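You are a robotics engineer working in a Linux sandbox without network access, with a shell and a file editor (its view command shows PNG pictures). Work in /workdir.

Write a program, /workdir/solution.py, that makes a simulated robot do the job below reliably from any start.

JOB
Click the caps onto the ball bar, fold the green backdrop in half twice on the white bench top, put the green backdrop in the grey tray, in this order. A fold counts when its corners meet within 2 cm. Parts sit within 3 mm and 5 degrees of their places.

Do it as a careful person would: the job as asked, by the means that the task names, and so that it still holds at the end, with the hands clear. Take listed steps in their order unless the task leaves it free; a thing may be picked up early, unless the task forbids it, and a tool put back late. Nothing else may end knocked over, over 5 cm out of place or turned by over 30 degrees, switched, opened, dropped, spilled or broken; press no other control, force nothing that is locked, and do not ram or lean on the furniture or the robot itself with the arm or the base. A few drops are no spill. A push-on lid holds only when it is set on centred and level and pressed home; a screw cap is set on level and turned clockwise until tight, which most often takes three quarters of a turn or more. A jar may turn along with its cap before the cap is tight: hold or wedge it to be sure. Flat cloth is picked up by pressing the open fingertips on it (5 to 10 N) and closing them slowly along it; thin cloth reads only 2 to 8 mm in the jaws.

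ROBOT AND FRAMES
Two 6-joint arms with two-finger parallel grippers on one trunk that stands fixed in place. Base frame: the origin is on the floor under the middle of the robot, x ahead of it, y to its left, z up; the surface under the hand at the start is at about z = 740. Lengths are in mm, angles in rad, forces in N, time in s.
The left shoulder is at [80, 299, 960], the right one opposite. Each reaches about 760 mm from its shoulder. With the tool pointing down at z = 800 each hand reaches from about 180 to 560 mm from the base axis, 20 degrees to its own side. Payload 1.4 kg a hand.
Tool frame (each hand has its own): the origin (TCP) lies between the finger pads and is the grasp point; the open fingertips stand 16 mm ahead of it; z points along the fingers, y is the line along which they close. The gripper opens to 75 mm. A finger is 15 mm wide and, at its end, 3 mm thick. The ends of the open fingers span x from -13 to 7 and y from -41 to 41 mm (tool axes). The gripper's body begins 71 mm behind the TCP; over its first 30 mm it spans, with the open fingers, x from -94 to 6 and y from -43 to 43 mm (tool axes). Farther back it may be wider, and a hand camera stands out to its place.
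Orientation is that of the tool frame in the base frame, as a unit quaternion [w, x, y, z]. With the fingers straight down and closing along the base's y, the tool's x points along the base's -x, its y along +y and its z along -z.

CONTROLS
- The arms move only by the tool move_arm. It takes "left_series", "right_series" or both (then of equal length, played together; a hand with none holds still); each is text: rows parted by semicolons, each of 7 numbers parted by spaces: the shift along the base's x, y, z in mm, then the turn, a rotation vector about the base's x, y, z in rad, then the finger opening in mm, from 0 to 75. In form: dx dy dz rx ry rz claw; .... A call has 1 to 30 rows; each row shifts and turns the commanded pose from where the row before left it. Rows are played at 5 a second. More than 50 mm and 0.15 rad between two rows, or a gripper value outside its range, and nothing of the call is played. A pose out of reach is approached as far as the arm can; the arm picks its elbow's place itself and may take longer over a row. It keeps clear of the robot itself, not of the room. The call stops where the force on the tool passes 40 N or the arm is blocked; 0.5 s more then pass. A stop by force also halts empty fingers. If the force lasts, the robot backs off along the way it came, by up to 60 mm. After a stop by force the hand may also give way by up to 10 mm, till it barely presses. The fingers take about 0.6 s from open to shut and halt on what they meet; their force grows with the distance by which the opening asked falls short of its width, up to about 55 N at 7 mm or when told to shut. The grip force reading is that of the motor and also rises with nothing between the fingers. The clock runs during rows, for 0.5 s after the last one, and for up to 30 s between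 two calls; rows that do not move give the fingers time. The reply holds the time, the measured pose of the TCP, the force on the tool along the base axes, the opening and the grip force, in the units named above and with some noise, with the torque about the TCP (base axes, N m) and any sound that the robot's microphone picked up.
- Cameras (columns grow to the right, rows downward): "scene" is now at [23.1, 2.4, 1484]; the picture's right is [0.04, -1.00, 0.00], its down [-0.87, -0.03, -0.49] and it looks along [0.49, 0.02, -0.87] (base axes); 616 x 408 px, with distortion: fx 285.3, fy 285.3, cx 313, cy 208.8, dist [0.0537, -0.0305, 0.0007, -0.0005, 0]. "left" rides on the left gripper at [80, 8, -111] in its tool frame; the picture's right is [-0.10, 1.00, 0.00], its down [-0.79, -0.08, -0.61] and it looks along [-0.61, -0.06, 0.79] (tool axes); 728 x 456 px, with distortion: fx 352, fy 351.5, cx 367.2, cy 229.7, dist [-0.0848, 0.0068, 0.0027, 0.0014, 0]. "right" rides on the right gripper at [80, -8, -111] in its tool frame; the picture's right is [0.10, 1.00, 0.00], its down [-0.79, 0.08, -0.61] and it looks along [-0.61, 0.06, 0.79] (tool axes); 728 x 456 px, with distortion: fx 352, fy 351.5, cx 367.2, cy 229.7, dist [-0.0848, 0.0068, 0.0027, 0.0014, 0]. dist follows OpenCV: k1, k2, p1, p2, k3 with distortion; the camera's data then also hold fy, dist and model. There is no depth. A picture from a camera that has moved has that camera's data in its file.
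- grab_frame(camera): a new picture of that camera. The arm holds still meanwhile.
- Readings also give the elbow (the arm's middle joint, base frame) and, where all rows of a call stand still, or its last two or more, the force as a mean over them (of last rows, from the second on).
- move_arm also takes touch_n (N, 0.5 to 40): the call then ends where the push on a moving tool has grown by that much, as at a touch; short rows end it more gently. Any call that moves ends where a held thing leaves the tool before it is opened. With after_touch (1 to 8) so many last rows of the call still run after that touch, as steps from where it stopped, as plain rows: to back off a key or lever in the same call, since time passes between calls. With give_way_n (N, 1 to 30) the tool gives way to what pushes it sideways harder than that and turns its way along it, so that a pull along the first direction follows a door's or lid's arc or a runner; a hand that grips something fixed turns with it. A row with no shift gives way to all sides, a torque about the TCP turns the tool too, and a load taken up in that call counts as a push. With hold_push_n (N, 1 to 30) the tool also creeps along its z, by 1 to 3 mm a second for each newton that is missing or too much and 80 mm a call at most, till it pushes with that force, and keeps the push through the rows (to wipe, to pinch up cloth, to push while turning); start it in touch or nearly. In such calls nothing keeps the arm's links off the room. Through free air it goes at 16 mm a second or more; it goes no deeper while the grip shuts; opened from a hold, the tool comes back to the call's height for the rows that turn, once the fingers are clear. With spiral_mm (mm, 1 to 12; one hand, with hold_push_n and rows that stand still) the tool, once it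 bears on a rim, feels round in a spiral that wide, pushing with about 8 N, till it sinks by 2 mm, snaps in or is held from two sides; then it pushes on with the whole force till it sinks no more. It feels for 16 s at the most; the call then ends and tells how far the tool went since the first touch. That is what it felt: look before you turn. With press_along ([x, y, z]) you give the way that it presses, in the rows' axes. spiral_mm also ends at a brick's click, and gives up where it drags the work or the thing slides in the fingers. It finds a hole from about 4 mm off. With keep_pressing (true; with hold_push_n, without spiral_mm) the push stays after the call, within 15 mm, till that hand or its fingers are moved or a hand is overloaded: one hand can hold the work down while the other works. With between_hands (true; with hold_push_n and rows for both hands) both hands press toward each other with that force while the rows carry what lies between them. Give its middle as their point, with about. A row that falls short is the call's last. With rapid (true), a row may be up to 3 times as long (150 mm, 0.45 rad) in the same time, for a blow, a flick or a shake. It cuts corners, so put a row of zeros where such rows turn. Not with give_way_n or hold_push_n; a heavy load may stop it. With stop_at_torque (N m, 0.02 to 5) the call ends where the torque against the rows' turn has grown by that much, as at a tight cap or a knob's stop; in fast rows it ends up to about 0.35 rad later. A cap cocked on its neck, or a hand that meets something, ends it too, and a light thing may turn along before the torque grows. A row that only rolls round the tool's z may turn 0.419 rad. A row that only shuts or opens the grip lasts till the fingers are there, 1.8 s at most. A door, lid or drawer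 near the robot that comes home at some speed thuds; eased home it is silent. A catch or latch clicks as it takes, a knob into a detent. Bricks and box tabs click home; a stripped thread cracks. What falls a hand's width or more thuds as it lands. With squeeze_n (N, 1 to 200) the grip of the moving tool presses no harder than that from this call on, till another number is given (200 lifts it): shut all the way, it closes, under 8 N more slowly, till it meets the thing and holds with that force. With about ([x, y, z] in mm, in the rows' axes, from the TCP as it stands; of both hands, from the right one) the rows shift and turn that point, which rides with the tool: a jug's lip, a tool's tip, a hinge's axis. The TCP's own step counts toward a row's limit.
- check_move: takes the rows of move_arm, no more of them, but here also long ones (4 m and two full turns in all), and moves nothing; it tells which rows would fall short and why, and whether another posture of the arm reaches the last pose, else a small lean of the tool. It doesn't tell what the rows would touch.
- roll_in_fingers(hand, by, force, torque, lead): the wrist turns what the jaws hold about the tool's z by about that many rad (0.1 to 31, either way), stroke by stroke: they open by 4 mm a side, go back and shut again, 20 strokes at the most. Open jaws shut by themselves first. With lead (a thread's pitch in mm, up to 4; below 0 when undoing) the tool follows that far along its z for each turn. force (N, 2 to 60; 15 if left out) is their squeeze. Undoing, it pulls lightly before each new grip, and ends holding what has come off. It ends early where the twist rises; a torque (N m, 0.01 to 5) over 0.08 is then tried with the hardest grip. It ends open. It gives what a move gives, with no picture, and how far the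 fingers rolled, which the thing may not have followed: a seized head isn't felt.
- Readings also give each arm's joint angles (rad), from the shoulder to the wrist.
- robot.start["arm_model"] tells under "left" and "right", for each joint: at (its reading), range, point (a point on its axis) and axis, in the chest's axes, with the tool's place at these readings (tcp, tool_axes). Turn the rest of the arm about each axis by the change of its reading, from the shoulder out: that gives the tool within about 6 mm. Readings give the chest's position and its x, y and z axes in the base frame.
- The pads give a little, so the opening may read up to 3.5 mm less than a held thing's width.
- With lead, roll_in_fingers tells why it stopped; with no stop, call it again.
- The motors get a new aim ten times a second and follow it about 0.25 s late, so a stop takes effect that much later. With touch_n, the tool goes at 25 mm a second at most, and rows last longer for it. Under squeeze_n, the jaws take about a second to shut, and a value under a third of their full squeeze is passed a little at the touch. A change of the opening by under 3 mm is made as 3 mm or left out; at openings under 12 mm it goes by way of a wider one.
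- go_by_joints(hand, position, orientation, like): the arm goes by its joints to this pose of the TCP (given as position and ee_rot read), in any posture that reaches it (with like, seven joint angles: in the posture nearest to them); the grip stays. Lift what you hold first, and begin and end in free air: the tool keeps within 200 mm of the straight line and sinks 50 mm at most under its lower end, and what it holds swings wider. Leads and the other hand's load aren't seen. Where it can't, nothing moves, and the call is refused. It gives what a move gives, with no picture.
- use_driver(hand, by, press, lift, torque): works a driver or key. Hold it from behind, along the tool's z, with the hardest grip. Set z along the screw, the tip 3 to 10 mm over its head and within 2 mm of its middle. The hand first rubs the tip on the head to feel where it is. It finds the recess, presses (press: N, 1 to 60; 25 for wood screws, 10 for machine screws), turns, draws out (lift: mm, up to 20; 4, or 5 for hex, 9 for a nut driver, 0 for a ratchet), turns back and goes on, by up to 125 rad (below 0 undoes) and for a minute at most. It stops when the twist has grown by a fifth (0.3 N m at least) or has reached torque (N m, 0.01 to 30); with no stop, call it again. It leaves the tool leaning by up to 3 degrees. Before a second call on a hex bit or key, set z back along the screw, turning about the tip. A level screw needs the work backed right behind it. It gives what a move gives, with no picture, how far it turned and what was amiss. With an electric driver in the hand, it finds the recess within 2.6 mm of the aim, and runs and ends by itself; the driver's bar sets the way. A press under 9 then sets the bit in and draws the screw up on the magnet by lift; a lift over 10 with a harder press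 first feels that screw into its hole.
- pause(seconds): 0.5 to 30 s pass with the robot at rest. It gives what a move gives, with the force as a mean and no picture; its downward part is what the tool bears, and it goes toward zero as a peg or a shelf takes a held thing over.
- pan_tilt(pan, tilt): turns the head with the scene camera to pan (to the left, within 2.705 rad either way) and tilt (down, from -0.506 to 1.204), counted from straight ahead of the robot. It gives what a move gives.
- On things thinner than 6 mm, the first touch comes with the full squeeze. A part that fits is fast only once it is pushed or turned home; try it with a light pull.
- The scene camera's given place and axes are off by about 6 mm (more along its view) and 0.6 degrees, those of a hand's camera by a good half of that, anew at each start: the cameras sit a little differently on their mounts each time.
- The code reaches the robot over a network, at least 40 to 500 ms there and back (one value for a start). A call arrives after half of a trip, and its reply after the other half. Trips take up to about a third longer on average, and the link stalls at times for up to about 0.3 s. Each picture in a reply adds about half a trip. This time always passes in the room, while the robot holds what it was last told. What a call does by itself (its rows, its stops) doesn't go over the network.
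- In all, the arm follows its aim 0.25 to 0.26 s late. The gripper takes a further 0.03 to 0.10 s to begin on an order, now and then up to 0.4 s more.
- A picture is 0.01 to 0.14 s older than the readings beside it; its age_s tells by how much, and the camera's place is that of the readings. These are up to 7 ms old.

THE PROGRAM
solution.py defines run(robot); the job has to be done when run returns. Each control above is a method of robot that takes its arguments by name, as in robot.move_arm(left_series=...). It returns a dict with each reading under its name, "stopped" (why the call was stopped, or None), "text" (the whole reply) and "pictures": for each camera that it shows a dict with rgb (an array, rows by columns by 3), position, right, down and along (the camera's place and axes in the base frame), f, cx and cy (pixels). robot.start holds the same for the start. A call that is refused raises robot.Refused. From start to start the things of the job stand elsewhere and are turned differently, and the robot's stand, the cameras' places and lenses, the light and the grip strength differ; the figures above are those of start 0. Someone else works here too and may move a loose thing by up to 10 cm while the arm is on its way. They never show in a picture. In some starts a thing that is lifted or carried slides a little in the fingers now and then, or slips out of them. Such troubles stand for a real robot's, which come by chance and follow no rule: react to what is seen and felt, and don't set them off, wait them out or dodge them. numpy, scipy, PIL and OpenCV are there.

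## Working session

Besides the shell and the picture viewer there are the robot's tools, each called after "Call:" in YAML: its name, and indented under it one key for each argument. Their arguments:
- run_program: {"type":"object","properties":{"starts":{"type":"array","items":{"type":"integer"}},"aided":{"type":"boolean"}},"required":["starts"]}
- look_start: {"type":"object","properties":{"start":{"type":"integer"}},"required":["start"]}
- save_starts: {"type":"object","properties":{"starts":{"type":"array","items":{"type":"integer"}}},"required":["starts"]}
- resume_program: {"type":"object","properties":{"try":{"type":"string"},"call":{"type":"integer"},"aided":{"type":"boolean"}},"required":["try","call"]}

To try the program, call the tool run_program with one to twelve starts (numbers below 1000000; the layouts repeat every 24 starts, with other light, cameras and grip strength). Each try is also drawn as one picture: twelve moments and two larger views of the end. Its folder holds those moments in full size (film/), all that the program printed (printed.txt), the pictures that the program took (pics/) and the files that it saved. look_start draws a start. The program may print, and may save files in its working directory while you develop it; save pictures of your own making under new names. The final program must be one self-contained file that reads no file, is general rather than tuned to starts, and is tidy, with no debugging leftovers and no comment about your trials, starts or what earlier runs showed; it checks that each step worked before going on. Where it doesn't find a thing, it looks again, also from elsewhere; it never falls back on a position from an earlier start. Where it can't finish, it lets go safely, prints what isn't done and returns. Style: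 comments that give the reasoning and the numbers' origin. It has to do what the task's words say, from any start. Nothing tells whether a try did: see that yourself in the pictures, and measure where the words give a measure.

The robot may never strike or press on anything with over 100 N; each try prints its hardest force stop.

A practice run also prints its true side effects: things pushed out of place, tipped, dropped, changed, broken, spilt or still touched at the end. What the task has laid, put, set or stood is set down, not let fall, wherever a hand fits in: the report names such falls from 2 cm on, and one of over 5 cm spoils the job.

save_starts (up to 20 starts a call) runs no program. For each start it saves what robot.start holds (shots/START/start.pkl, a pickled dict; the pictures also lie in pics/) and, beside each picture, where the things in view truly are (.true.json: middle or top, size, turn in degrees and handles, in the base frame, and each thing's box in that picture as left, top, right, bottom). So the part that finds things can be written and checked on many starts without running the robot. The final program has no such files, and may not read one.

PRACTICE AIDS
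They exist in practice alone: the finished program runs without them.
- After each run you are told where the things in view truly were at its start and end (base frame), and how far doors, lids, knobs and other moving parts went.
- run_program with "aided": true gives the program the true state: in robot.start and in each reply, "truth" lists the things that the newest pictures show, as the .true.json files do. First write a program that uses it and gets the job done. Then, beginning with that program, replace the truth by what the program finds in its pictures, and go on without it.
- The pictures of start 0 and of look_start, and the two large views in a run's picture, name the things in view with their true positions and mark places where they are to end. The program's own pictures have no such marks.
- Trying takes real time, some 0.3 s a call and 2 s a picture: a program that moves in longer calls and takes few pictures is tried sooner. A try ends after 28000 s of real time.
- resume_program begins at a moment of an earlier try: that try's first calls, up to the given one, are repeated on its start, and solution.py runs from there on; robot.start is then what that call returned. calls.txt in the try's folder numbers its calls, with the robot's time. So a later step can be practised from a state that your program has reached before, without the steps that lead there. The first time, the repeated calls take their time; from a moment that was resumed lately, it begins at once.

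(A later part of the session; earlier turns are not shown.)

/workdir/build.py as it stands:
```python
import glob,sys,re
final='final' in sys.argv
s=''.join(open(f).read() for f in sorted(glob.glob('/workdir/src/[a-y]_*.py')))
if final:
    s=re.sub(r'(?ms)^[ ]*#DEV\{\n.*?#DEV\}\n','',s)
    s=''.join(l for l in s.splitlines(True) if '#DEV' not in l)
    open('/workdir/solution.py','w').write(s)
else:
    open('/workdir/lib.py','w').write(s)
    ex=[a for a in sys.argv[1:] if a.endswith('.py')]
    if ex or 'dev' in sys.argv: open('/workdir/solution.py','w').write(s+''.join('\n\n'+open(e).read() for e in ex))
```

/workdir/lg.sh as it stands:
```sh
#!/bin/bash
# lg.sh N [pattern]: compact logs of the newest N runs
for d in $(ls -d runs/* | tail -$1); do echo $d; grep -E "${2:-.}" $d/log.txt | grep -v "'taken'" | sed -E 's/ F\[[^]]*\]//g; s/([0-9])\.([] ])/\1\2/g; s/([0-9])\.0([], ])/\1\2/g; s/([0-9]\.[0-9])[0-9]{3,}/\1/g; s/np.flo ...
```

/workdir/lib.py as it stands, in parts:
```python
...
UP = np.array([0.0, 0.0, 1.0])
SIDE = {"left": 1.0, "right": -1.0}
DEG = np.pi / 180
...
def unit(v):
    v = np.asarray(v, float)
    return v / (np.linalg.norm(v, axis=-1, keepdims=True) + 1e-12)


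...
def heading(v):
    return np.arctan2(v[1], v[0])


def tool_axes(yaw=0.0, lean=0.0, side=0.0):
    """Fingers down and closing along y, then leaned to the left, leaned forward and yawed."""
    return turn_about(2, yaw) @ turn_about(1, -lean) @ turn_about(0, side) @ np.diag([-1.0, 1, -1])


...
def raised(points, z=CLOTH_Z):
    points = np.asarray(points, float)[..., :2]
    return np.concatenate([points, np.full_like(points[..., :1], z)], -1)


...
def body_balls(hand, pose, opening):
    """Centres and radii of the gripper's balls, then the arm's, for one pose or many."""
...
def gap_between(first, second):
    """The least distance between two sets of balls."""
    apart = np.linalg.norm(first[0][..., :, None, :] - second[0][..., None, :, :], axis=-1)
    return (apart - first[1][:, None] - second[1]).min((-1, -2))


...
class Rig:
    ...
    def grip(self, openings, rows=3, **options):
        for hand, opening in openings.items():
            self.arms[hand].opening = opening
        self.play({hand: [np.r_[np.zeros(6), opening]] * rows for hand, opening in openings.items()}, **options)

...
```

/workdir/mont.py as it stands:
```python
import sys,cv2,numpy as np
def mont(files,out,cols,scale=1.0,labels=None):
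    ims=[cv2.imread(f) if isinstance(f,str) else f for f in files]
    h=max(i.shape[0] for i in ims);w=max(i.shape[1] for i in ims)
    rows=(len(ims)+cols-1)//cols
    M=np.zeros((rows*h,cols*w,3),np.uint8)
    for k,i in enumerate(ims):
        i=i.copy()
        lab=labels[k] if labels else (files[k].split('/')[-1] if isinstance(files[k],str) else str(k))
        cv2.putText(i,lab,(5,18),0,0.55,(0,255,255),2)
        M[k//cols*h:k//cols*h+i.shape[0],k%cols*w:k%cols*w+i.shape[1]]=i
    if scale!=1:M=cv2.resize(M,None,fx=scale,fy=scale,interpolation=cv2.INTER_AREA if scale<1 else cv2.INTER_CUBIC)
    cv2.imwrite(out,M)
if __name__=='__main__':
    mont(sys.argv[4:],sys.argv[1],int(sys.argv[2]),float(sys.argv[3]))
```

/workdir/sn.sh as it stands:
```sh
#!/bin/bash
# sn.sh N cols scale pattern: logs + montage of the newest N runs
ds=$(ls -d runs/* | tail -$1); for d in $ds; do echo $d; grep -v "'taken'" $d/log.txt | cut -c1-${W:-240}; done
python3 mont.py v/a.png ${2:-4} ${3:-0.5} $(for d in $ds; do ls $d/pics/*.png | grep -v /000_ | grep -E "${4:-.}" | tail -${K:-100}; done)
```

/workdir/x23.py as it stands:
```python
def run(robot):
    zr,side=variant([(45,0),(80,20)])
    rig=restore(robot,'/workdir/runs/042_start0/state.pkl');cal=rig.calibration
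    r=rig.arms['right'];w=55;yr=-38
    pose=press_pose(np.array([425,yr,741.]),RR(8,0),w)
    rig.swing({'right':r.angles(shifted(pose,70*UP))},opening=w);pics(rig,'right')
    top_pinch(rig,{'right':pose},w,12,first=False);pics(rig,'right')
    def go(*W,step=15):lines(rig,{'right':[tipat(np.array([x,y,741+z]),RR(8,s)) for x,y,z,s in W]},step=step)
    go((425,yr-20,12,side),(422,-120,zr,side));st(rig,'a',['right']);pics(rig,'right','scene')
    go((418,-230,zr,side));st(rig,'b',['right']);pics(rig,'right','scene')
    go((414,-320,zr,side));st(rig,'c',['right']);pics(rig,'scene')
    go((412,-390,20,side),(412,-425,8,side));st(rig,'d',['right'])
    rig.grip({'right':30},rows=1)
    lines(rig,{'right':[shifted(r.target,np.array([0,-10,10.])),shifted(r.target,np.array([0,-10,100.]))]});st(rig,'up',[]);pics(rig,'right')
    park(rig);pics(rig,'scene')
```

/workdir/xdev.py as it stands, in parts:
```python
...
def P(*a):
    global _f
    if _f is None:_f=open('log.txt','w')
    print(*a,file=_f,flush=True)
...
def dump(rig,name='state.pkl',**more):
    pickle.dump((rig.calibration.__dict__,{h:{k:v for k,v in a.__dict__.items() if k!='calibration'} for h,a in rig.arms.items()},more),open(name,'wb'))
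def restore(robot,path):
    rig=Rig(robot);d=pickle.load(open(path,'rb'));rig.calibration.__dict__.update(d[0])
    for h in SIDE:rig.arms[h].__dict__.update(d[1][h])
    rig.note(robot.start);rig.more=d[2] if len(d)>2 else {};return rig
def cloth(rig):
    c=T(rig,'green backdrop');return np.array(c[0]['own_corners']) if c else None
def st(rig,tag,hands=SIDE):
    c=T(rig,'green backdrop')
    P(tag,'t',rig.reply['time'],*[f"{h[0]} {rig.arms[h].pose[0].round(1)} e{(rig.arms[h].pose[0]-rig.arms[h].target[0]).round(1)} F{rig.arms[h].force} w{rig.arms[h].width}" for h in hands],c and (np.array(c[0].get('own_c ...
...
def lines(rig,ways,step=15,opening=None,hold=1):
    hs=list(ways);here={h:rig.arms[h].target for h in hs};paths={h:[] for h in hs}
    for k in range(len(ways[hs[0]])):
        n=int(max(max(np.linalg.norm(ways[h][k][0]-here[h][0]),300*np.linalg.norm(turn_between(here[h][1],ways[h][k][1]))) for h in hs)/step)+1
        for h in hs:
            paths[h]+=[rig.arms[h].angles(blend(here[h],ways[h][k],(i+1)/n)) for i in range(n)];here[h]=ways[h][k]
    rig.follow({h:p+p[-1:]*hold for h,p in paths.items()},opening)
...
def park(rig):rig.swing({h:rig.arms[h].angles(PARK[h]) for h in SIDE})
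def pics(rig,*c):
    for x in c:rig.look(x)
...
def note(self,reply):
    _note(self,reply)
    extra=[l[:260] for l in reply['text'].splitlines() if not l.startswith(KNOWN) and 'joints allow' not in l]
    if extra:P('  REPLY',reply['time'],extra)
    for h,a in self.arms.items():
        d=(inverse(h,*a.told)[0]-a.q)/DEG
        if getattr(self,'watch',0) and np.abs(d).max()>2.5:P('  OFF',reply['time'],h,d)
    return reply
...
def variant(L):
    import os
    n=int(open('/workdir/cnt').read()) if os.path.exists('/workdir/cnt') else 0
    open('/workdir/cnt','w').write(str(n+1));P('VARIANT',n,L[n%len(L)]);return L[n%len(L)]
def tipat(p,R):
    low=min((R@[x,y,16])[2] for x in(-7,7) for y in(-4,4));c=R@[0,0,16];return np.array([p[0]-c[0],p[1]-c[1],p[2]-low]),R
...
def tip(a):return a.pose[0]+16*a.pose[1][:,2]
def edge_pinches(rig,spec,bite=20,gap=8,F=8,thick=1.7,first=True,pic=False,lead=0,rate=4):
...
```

View /workdir/v/a.png

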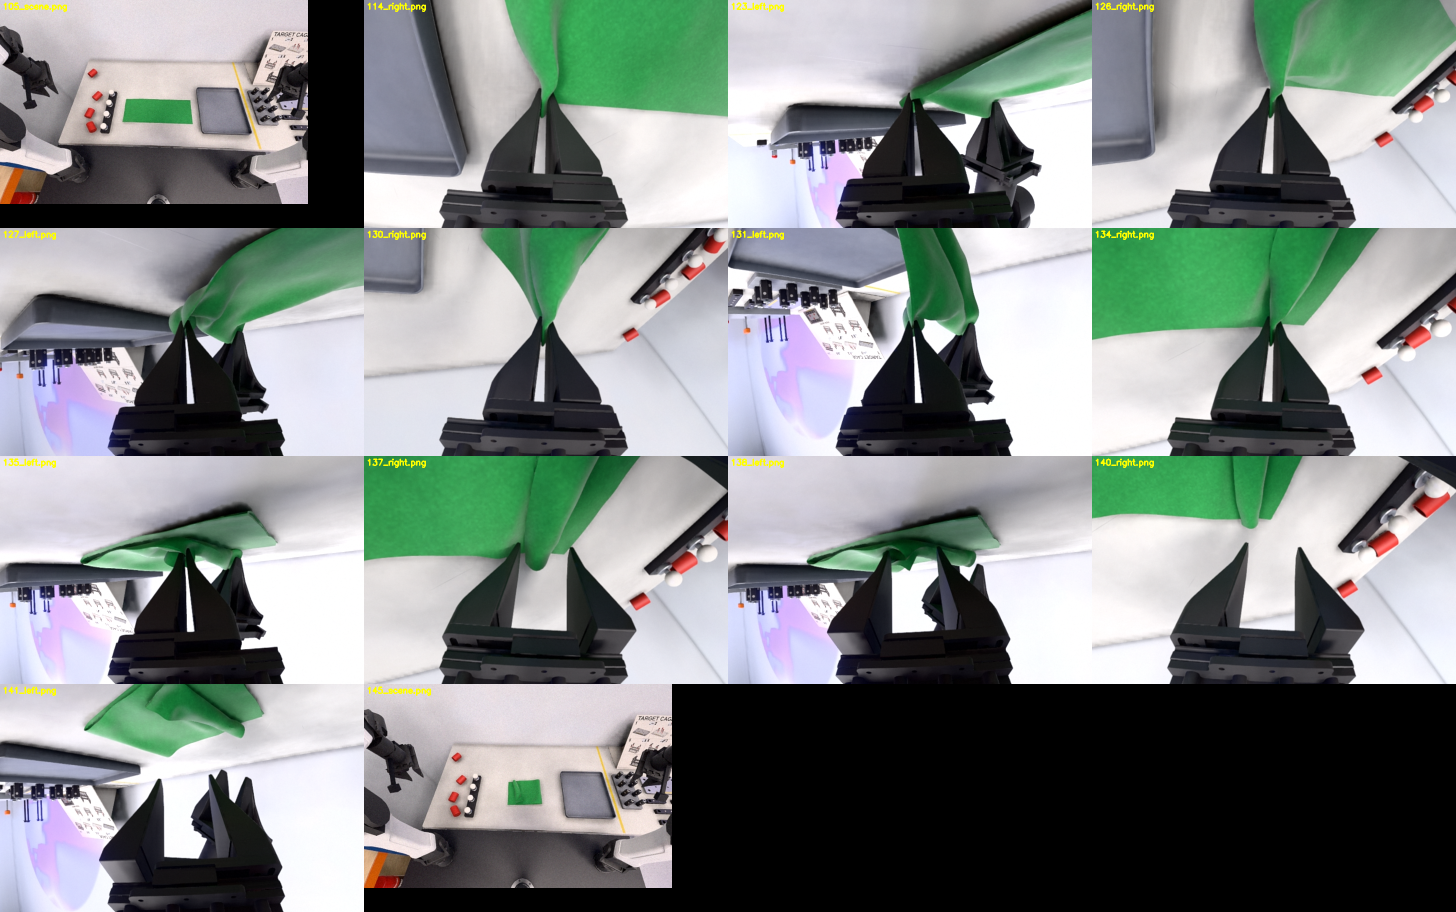

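```bash
cd /workdir
cat > x32.py <<'E'
def run(robot):
    bite,delta,nb=variant([(43,0,20)])
    rig=restore(robot,'/workdir/runs/066_start0/state.pkl');cal=rig.calibration
    C=cloth(rig);r=rig.arms['right'];l=rig.arms['left'];v=unit(C[0]+C[3]-C[1]-C[2]);v[2]=0;u=np.cross(v,UP);yaw=heading(u)
    D=raised((C[0]+C[3])/2);A=D-153*u
    def Rs(k,m=0):return {'left':tool_axes(yaw-15*k*DEG,(15*k+20*m)*DEG,-25*k*DEG),'right':tool_axes(yaw+(70-35*k)*DEG,(42+8*k+20*m)*DEG)}
    R=Rs(0)
    g=edge_pinches(rig,{'left':(D-10*u,-v,R['left'])},bite,F=11);pics(rig,'left')
    t0={'left':raised(tip(l))}
    lines(rig,{'left':[tipat(t0['left']+5*UP,tool_axes(yaw-10*DEG,0*DEG,-20*DEG))]})
    g=edge_pinches(rig,{'right':(A-14*v,-R['right'][:,1],R['right'])},nb,F=9);pics(rig,'right')
    t0['right']=raised(tip(r));P(t0,D,A)
    dz=(t0['right']-t0['left'])@v
    def at(dy,z,k,m=0,hang=1):
        R=Rs(k,m);return {h:tipat(t0[h]+dy*v+z*UP+(h=='right')*hang*(dz*(UP-v)-5*u),R[h]) for h in SIDE}
    def go(*W,step=20):
        lines(rig,{h:[w[h] for w in W] for h in SIDE},step=step);P('gap',gap_between(*[body_balls(h,rig.arms[h].pose,4) for h in SIDE]))
    go(at(0,40,.7,0,.7));st(rig,'lift');pics(rig,'right','left')
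    Lh=348
    go(at(0,120,1),at(30,Lh+25,1,1),step=25);rig.note(robot.pause(seconds=1));st(rig,'hang');pics(rig,'right','left','scene')
    go(at(20,Lh,1,1),at(-55,Lh-45,1,1),step=10);st(rig,'ramp')
    go(at(-150-delta,Lh-193-delta,1,.3));st(rig,'turn');pics(rig,'right','left')
    C=cloth(rig);Cc=(C[1]+C[2])/2;dy=(Cc-D)@v;P('dy',dy,'dx',(Cc-D)@u)
    go(at(dy-50,55,1,0,.7),at(dy,10,.6,0,0),step=12);st(rig,'down');pics(rig,'right','left');dump(rig,t0=t0,v=v,u=u,dy=dy)
    rig.grip({'left':70,'right':30},rows=1);st(rig,'open');pics(rig,'right','left')
    go(at(dy,90,.6,0,0));st(rig,'up');pics(rig,'right','left')
    park(rig);rig.note(robot.pause(seconds=.5));st(rig,'end',[]);pics(rig,'scene');dump(rig,'end.pkl')
E
rm -f cnt; python3 build.py xdev.py x32.py
```

```text
(no output)
```

Call:
resume_program:
  try: "066_start0"
  call: 79
  aided: true

```text
start 0: the program ran to its end; ended at 195 s after 41 calls; force stops 0; side effects: none; picture: runs/072_start0/film.png
truly, at the start (base frame, mm): sphere cap middle [653.0, 451.0, 759.0], turned -31.0 degrees; sphere cap middle [361.0, 394.0, 759.0], turned 169.0 degrees; sphere cap middle [281.0, 362.0, 759.0], turned -144.0 degrees; sphere cap middle [476.0, 379.0, 759.0], turned 149.0 degrees; green backdrop middle [440.0, 44.0, 741.0], its own corners [[278.0, 225.0, 741.0], [296.0, -154.0, 741.0], [604.0, -137.0, 741.0], [582.0, 241.0, 742.0]], 98% lying open; white bench top top [498.0, -295.0, 740.0], turned -90.0 degrees; tray top [412.0, -342.0, 744.0], turned -90.0 degrees; ball bar middle [383.0, 290.0, 771.0], turned -90.0 degrees; grey tray middle [412.0, -342.0, 752.0], turned -90.0 degrees
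truly, at the end (base frame, mm): sphere cap middle [653.0, 451.0, 759.0], turned -31.0 degrees; sphere cap middle [361.0, 394.0, 759.0], turned 169.0 degrees; sphere cap middle [281.0, 362.0, 759.0], turned -144.0 degrees; sphere cap middle [476.0, 379.0, 759.0], turned 149.0 degrees; green backdrop middle [452.0, 120.0, 753.0], its own corners [[465.0, 192.0, 750.0], [515.0, 236.0, 753.0], [533.0, 208.0, 742.0], [459.0, 211.0, 741.0]], 24% lying open; white bench top top [498.0, -295.0, 740.0], turned -90.0 degrees; tray top [412.0, -342.0, 744.0], turned -90.0 degrees; hexagon post middle [351.0, -546.0, 776.0], turned -90.0 degrees; hexagon post middle [409.0, -546.0, 776.0], turned -90.0 degrees; hexagon post middle [351.0, -604.0, 776.0], turned -90.0 degrees; hexagon post middle [467.0, -546.0, 776.0], turned -90.0 degrees; grey tray middle [412.0, -342.0, 752.0], turned -90.0 degrees; ball bar middle [383.0, 290.0, 771.0], turned -90.0 degrees; hexagon post middle [409.0, -604.0, 776.0], turned -90.0 degrees; post holder middle [438.0, -575.0, 747.0], turned -90.0 degrees; hexagon post middle [467.0, -604.0, 776.0], turned -90.0 degrees
```

```bash
cd /workdir; ./lg.sh 1; ./sn.sh 1 4 0.5 >/dev/null
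```

```text
runs/072_start0
VARIANT 0 (43, 0, 20)
press left [-3 0.32 -1.07] tilt -0.1 14.1
shut left inner moved -9.0 w 5.1 6.3
press right [-2.79 -2.06 5.31] tilt -0.0 16.4
shut right inner moved -9.1 w 0 38.2
{'left': array([457.17, 177.58, 741 ]), 'right': array([324.25, 186.33, 741 ])} [470.5 208.5 741 ] [317.51 207.11 741 ]
gap 44.0
lift t 168.5 l [449.5 185.3 790.9] e[-4.6 1.5 -6 ] w3.1 r [311.5 166.5 793.1] e[ -2.7 -3.8 -10 ] w0 ([[463, 182, 777], [479, -162, 741], [480, -159, 742], [463, 184, 786]], 799, 0.49)
gap 55.3
hang t 174.1 l [ 450.8 217.2 1132.3] e[ 0.7 1.7 -0.6] w3.1 r [ 309.6 198.9 1135.9] e[ 1.2 2.1 -1.3] w0 ([[465, 210, 1124], [469, 260, 765], [487, 260, 790], [463, 214, 1132]], 1141, 0.13)
gap 82.7
ramp t 177.6 l [ 450 132.8 1052.5] e[-1.4 0.8 -7.2] w3.1 r [ 305.5 114.9 1057.8] e[-0.8 1.5 -7.1] w0 ([[465, 127, 1045], [541, 231, 748], [548, 209, 741], [462, 131, 1052]], 1062, 0.15)
gap 84.4
turn t 180.1 l [454.4 37.2 914.9] e[-1.6 1 -0.8] w3.1 r [307.1 18.5 916.8] e[-1.8 -0.9 -4.9] w0 ([[467, 30, 901], [510, 232, 754], [529, 206, 741], [466, 34, 910]], 921, 0.22)
dy 10.0 dx 49.0
gap 27.2
down t 185.2 l [453.9 190.7 769.8] e[-1.9 0.3 -0.4] w3.1 r [315 191.6 771.1] e[-0.3 2.7 2.6] w0 ([[466, 186, 754], [511, 235, 757], [532, 208, 741], [466, 189, 764]], 785, 0.23)
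open t 186.6 l [455.9 192.5 770.5] e[0.1 2.1 0.3] w70.4 r [314.8 191.7 770.9] e[-0.5 2.8 2.5] w29.9 ([[465, 192, 750], [515, 236, 753], [533, 208, 742], [459, 211, 741]], 785, 0.24)
gap 28.1
up t 188.4 l [456.2 192.8 844.9] e[ 0.9 2.3 -2.6] w70.4 r [316.4 188.3 839.6] e[ 1.4 0.1 -6.2] w29.9 ([[465, 192, 750], [515, 236, 753], [533, 208, 742], [459, 211, 741]], 785, 0.24)
end t 195 ([[465, 192, 750], [515, 236, 753], [533, 208, 742], [459, 211, 741]], 785, 0.24)
```

View /workdir/v/a.png

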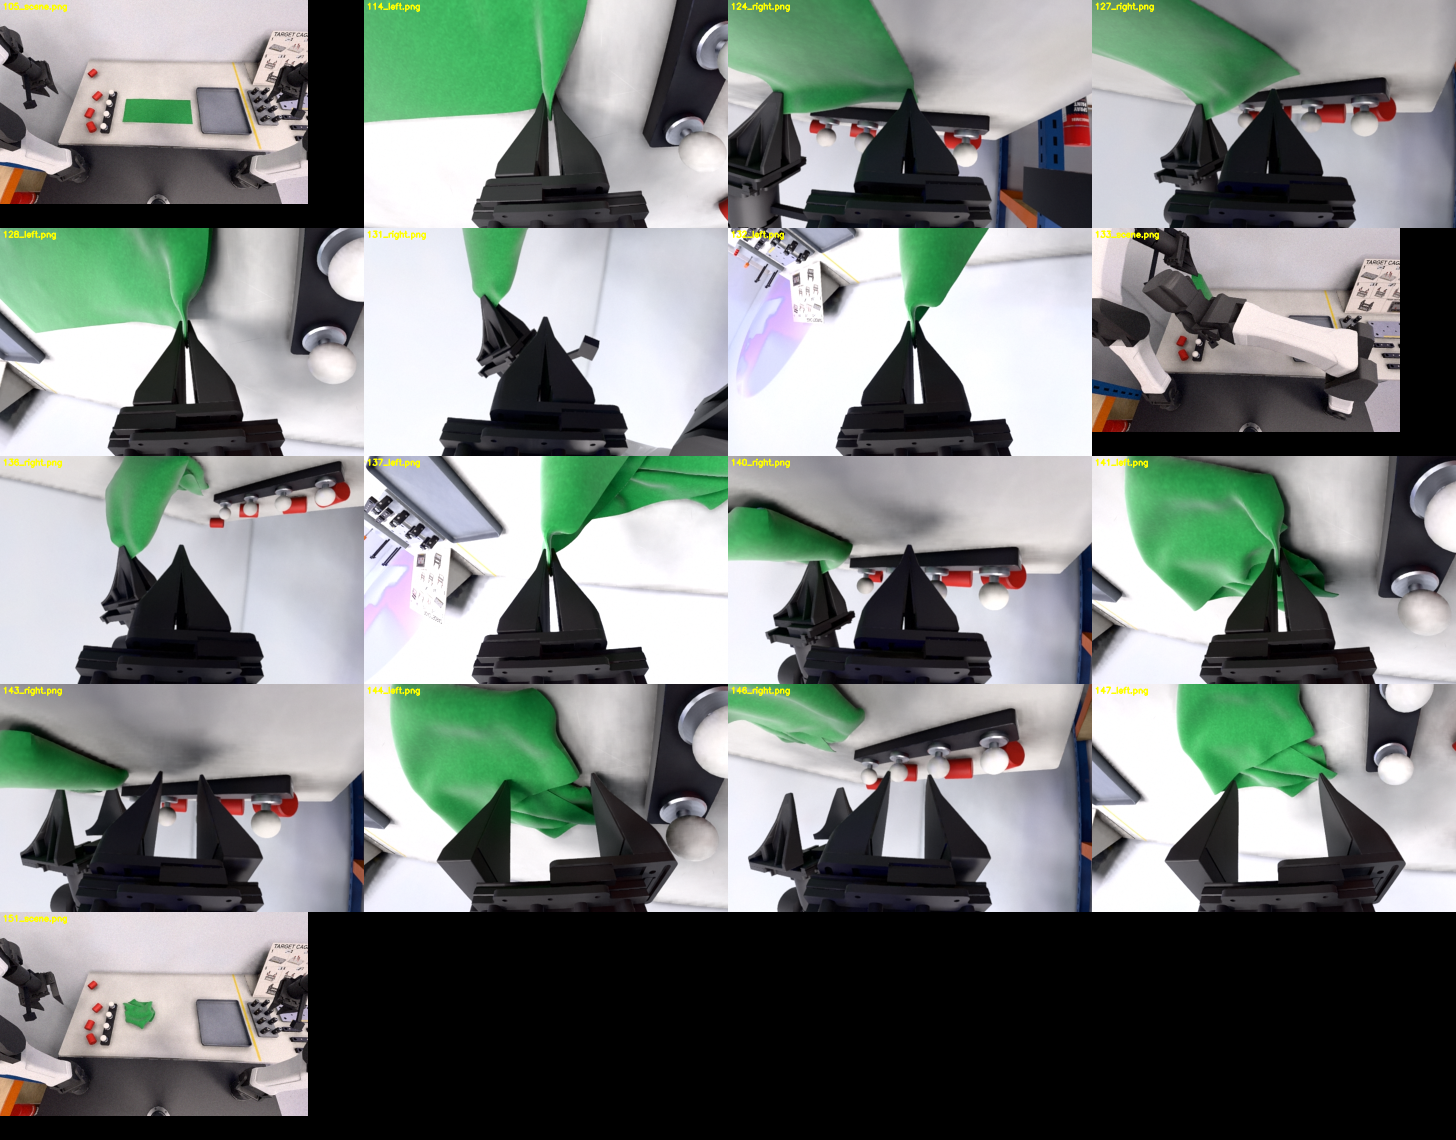

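```bash
cd /workdir; ls; ls src; wc -l src/*.py xdev.py x33.py x31.py x23.py
```

```text
__pycache__
build.py
cams.pkl
cm.py
cnt
crop.py
dev.py
fing.pkl
fitcam.py
fiterr.py
fiterr0.py
fiterr2.py
fitfing.py
fitgeo.py
k0.py
kin.py
lay.py
lg.sh
lib.py
mont.py
pics
plan.py
runs
s2.sh
shots
show.sh
sn.sh
solution.py
src
start0
t1.py
t10.py
t11.py
t12.py
t13.py
t14.py
t15.py
t16.py
t17.py
t2.py
t3.py
t4.py
t5.py
t6.py
t7.py
t8.py
t9.py
tab.py
v
vis.py
x1.py
x10.py
x11.py
x12.py
x13.py
x14.py
x15.py
x16.py
x17.py
x18.py
x19.py
x2.py
x20.py
x21.py
x22.py
x23.py
x24.py
x25.py
x26.py
x27.py
x28.py
x29.py
x3.py
x30.py
x31.py
x32.py
x33.py
x34.py
x4.py
x5.py
x6.py
x7.py
x8.py
x9.py
xdev.py
a_base.py
b_vision.py
b_zroom.py
c_motion.py
  141 src/a_base.py
  499 src/b_vision.py
   50 src/b_zroom.py
  192 src/c_motion.py
  213 xdev.py
   24 x33.py
   20 x31.py
   15 x23.py
 1154 total
```

```bash
cd /workdir; cat src/a_base.py src/b_zroom.py
```

```text
import cv2
import numpy as np
from scipy.spatial.transform import Rotation

# --------------------------------------------------------------------------------------
# Geometry. Lengths are in mm, angles in rad, and a pose is a pair (position, 3x3 axes).
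# --------------------------------------------------------------------------------------

BENCH_Z = 740.0
UP = np.array([0.0, 0.0, 1.0])
SIDE = {"left": 1.0, "right": -1.0}
DEG = np.pi / 180


class Failure(Exception):
    """A step of the job cannot be finished."""


def unit(v):
    v = np.asarray(v, float)
    return v / (np.linalg.norm(v, axis=-1, keepdims=True) + 1e-12)


def turn(rotvec):
    return Rotation.from_rotvec(rotvec).as_matrix()


def turn_between(start, end):
    """The rotation vector, in base axes, that takes the axes `start` to `end`."""
    return Rotation.from_matrix(end @ start.T).as_rotvec()


def turn_about(axis, angle):
    c, s = np.cos(angle), np.sin(angle)
    i, j = (axis + 1) % 3, (axis + 2) % 3
    m = np.eye(3)
    m[i, i], m[i, j], m[j, i], m[j, j] = c, -s, s, c
    return m


def level(angle):
    """The horizontal unit vector with this heading."""
    return np.array([np.cos(angle), np.sin(angle), 0.0])


def heading(v):
    return np.arctan2(v[1], v[0])


def tool_axes(yaw=0.0, lean=0.0, side=0.0):
    """Fingers down and closing along y, then leaned to the left, leaned forward and yawed."""
    return turn_about(2, yaw) @ turn_about(1, -lean) @ turn_about(0, side) @ np.diag([-1.0, 1, -1])


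def shifted(pose, step):
    return pose[0] + step, pose[1]


def blend(a, b, t):
    return a[0] + t * (b[0] - a[0]), turn(t * turn_between(a[1], b[1])) @ a[1]


def cylinder(centre, axis, radius, length, count=40):
    """Points on the two end circles of a cylinder."""
    u = unit(np.cross(axis, [0.31, 0.52, 0.8]))
    a = np.linspace(0, 2 * np.pi, count, endpoint=False)[:, None]
    ring = centre + radius * (np.cos(a) * u + np.sin(a) * np.cross(axis, u))
    return np.vstack([ring + axis * length / 2, ring - axis * length / 2])


def grid(*values):
    """All combinations of the values, one to a row."""
    return np.stack(np.meshgrid(*values, indexing="ij"), -1).reshape(-1, len(values)).astype(float)


def slopes(function, x, step):
    """A function's value at x and its Jacobian by forward differences."""
    value = function(x)
    return value, np.array([(function(x + d) - value) / h for d, h in zip(np.diag(step), step)]).T


# --------------------------------------------------------------------------------------
# Kinematics. The link lengths and joint ranges are those of robot.start["arm_model"];
# its third, fixed joint is left out.
# --------------------------------------------------------------------------------------

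UPPER_ARM = 264.0
FOREARM = np.array([245.0, 0.0, 60.0])
WRIST_LINK = 74.0
HAND_LINK = np.array([44.0, 0.0, 166.3])  # wrist centre to TCP, in tool axes
FLANGE_TO_TOOL = np.array([[0, 0, 1.0], [0, 1, 0], [-1, 0, 0]])
JOINT_LOW = np.array([-2.583, -1.536, 0.035, -1.536, 0.035, -2.059])
JOINT_HIGH = np.array([3.019, 2.059, 3.054, 1.536, 3.107, 2.059])
JOINT_MIDDLE = np.array([0.0, 0.4, 1.5, 1.1, 1.57, 0.0])


def arm_root(hand):
    return np.array([60.0, 300.0 * SIDE[hand], 960.0])


def arm_chain(hand, q):
    """A point on each joint's axis, the axes, and the tool's pose."""
    s = SIDE[hand]
    r = turn_about(2, -s * q[0])
    across = r[:, 1]
    shoulder = arm_root(hand) + 20 * r[:, 0]
    r = r @ turn_about(1, q[1])
    elbow = shoulder + UPPER_ARM * r[:, 2]
    r = r @ turn_about(1, q[2] - np.pi / 2)
    pitch = elbow + r @ FOREARM
    r = r @ turn_about(1, q[3])
    wrist = pitch + WRIST_LINK * r[:, 0]
    tool = r @ turn_about(2, s * (q[4] - np.pi / 2)) @ turn_about(0, -s * q[5]) @ FLANGE_TO_TOOL
    points = np.array([arm_root(hand), shoulder, elbow, pitch, wrist, wrist])
    axes = np.array([-s * UP, across, across, across, s * r[:, 2], -s * tool[:, 2]])
    return points, axes, (wrist + tool @ HAND_LINK, tool)


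def forward(hand, q):
    return arm_chain(hand, q)[2]


def inverse(hand, position, axes):
    """Elbow-up joint angles for one pose or many, and the reach left over (mm)."""
    s = SIDE[hand]
    w = position - axes @ HAND_LINK - arm_root(hand)
    azimuth = np.arctan2(w[..., 1], w[..., 0])
    c, n = np.cos(azimuth)[..., None], np.sin(azimuth)[..., None]
    outward = c * axes[..., 0, :] + n * axes[..., 1, :]
    sideways = c * axes[..., 1, :] - n * axes[..., 0, :]
    yaw = np.arcsin(np.clip(sideways[..., 2], -1, 1))
    roll = np.arctan2(sideways[..., 0], sideways[..., 1])
    pitch = np.pi / 2 + np.arctan2(-outward[..., 2], -axes[..., 2, 2])
    u = np.hypot(w[..., 0], w[..., 1]) - 20 - WRIST_LINK * np.cos(pitch)
    v = w[..., 2] + WRIST_LINK * np.sin(pitch)
    a, b = UPPER_ARM, np.linalg.norm(FOREARM)
    bend = np.arccos(np.clip((u * u + v * v - a * a - b * b) / (2 * a * b), -1, 1))
    shoulder = np.arctan2(u, v) - np.arctan2(b * np.sin(bend), a + b * np.cos(bend))
    elbow = bend + np.arctan2(FOREARM[2], FOREARM[0])
    q = [-s * azimuth, shoulder, elbow, pitch - shoulder - elbow + np.pi / 2, np.pi / 2 + s * yaw, -s * roll]
    return np.stack(q, -1), a + b - np.hypot(u, v)


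# --------------------------------------------------------------------------------------
# Clearances
# --------------------------------------------------------------------------------------

def hand_balls(hand, opening):
    """Rows (x, y, z, radius), in tool axes, of points and balls that outline a gripper."""
    balls = [[x, s * (opening / 2 + depth), z, 0] for s in (1, -1) for z, back, thickness in FINGER_SECTIONS
             for x in np.linspace(7, back, int((7 - back) / 16) + 2) for depth in ({thickness, 1} if z < 0 else {thickness})]
    balls += [[x, y, z, 0] for x in (6, -27, -60, -94) for y in (-45, -22, 0, 22, 45) for z in (-64, -100)]
    s = SIDE[hand]
    balls += [[87, 9 * s, -120, 18], [55, 5 * s, -121, 7], [25, 3 * s, -121, 7]]  # the camera on its stalk
    return np.array(balls + [[-44, 0, -125, 32], [-44, 0, -166, 38]], float)


def body_balls(hand, pose, opening):
    """Centres and radii of the gripper's balls, then the arm's, for one pose or many."""
    position, axes = pose
    local = hand_balls(hand, opening)
    q = inverse(hand, position, axes)[0][..., None, :]
    # In the arm's upright plane, a point is the complex number (outward + i * upward).
    upper = 1j * np.exp(-1j * q[..., 1])
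    fore = upper * np.exp(-1j * q[..., 2])
    elbow = 20 + UPPER_ARM * upper
    plane = np.concatenate([20 + UPPER_ARM * upper * np.linspace(0.2, 0.8, 5), elbow + 25j * fore,
                            elbow + fore * (np.linspace(40, FOREARM[0], 7) + 1j * FOREARM[2]),
                            elbow + fore * (FOREARM[0] + 1j * FOREARM[2] + 40 * np.exp(-1j * q[..., 3]))], -1)
    azimuth = -SIDE[hand] * q[..., 0]
    links = arm_root(hand) + np.stack([plane.real * np.cos(azimuth), plane.real * np.sin(azimuth), plane.imag], -1)
    centres = position[..., None, :] + local[:, :3] @ np.swapaxes(axes, -1, -2)
    return np.concatenate([centres, links], -2), np.r_[local[:, 3], [45] * 5, 62, [40] * 7, 38]


def gap_between(first, second):
    """The least distance between two sets of balls."""
    apart = np.linalg.norm(first[0][..., :, None, :] - second[0][..., None, :, :], axis=-1)
    return (apart - first[1][:, None] - second[1]).min((-1, -2))


def box_distance(points, low, high):
    out = np.maximum(np.asarray(low) - points, points - np.asarray(high))
    return np.minimum(out.max(-1), 0) + np.linalg.norm(np.maximum(out, 0), axis=-1)


def cylinder_distance(points, centre, axis, radius, length):
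    along = (points - centre) @ axis
    across = np.sqrt(np.maximum(((points - centre) ** 2).sum(-1) - along ** 2, 0)) - radius
    along = np.abs(along) - length / 2
    return np.minimum(np.maximum(across, along), 0) + np.hypot(np.maximum(across, 0), np.maximum(along, 0))
```

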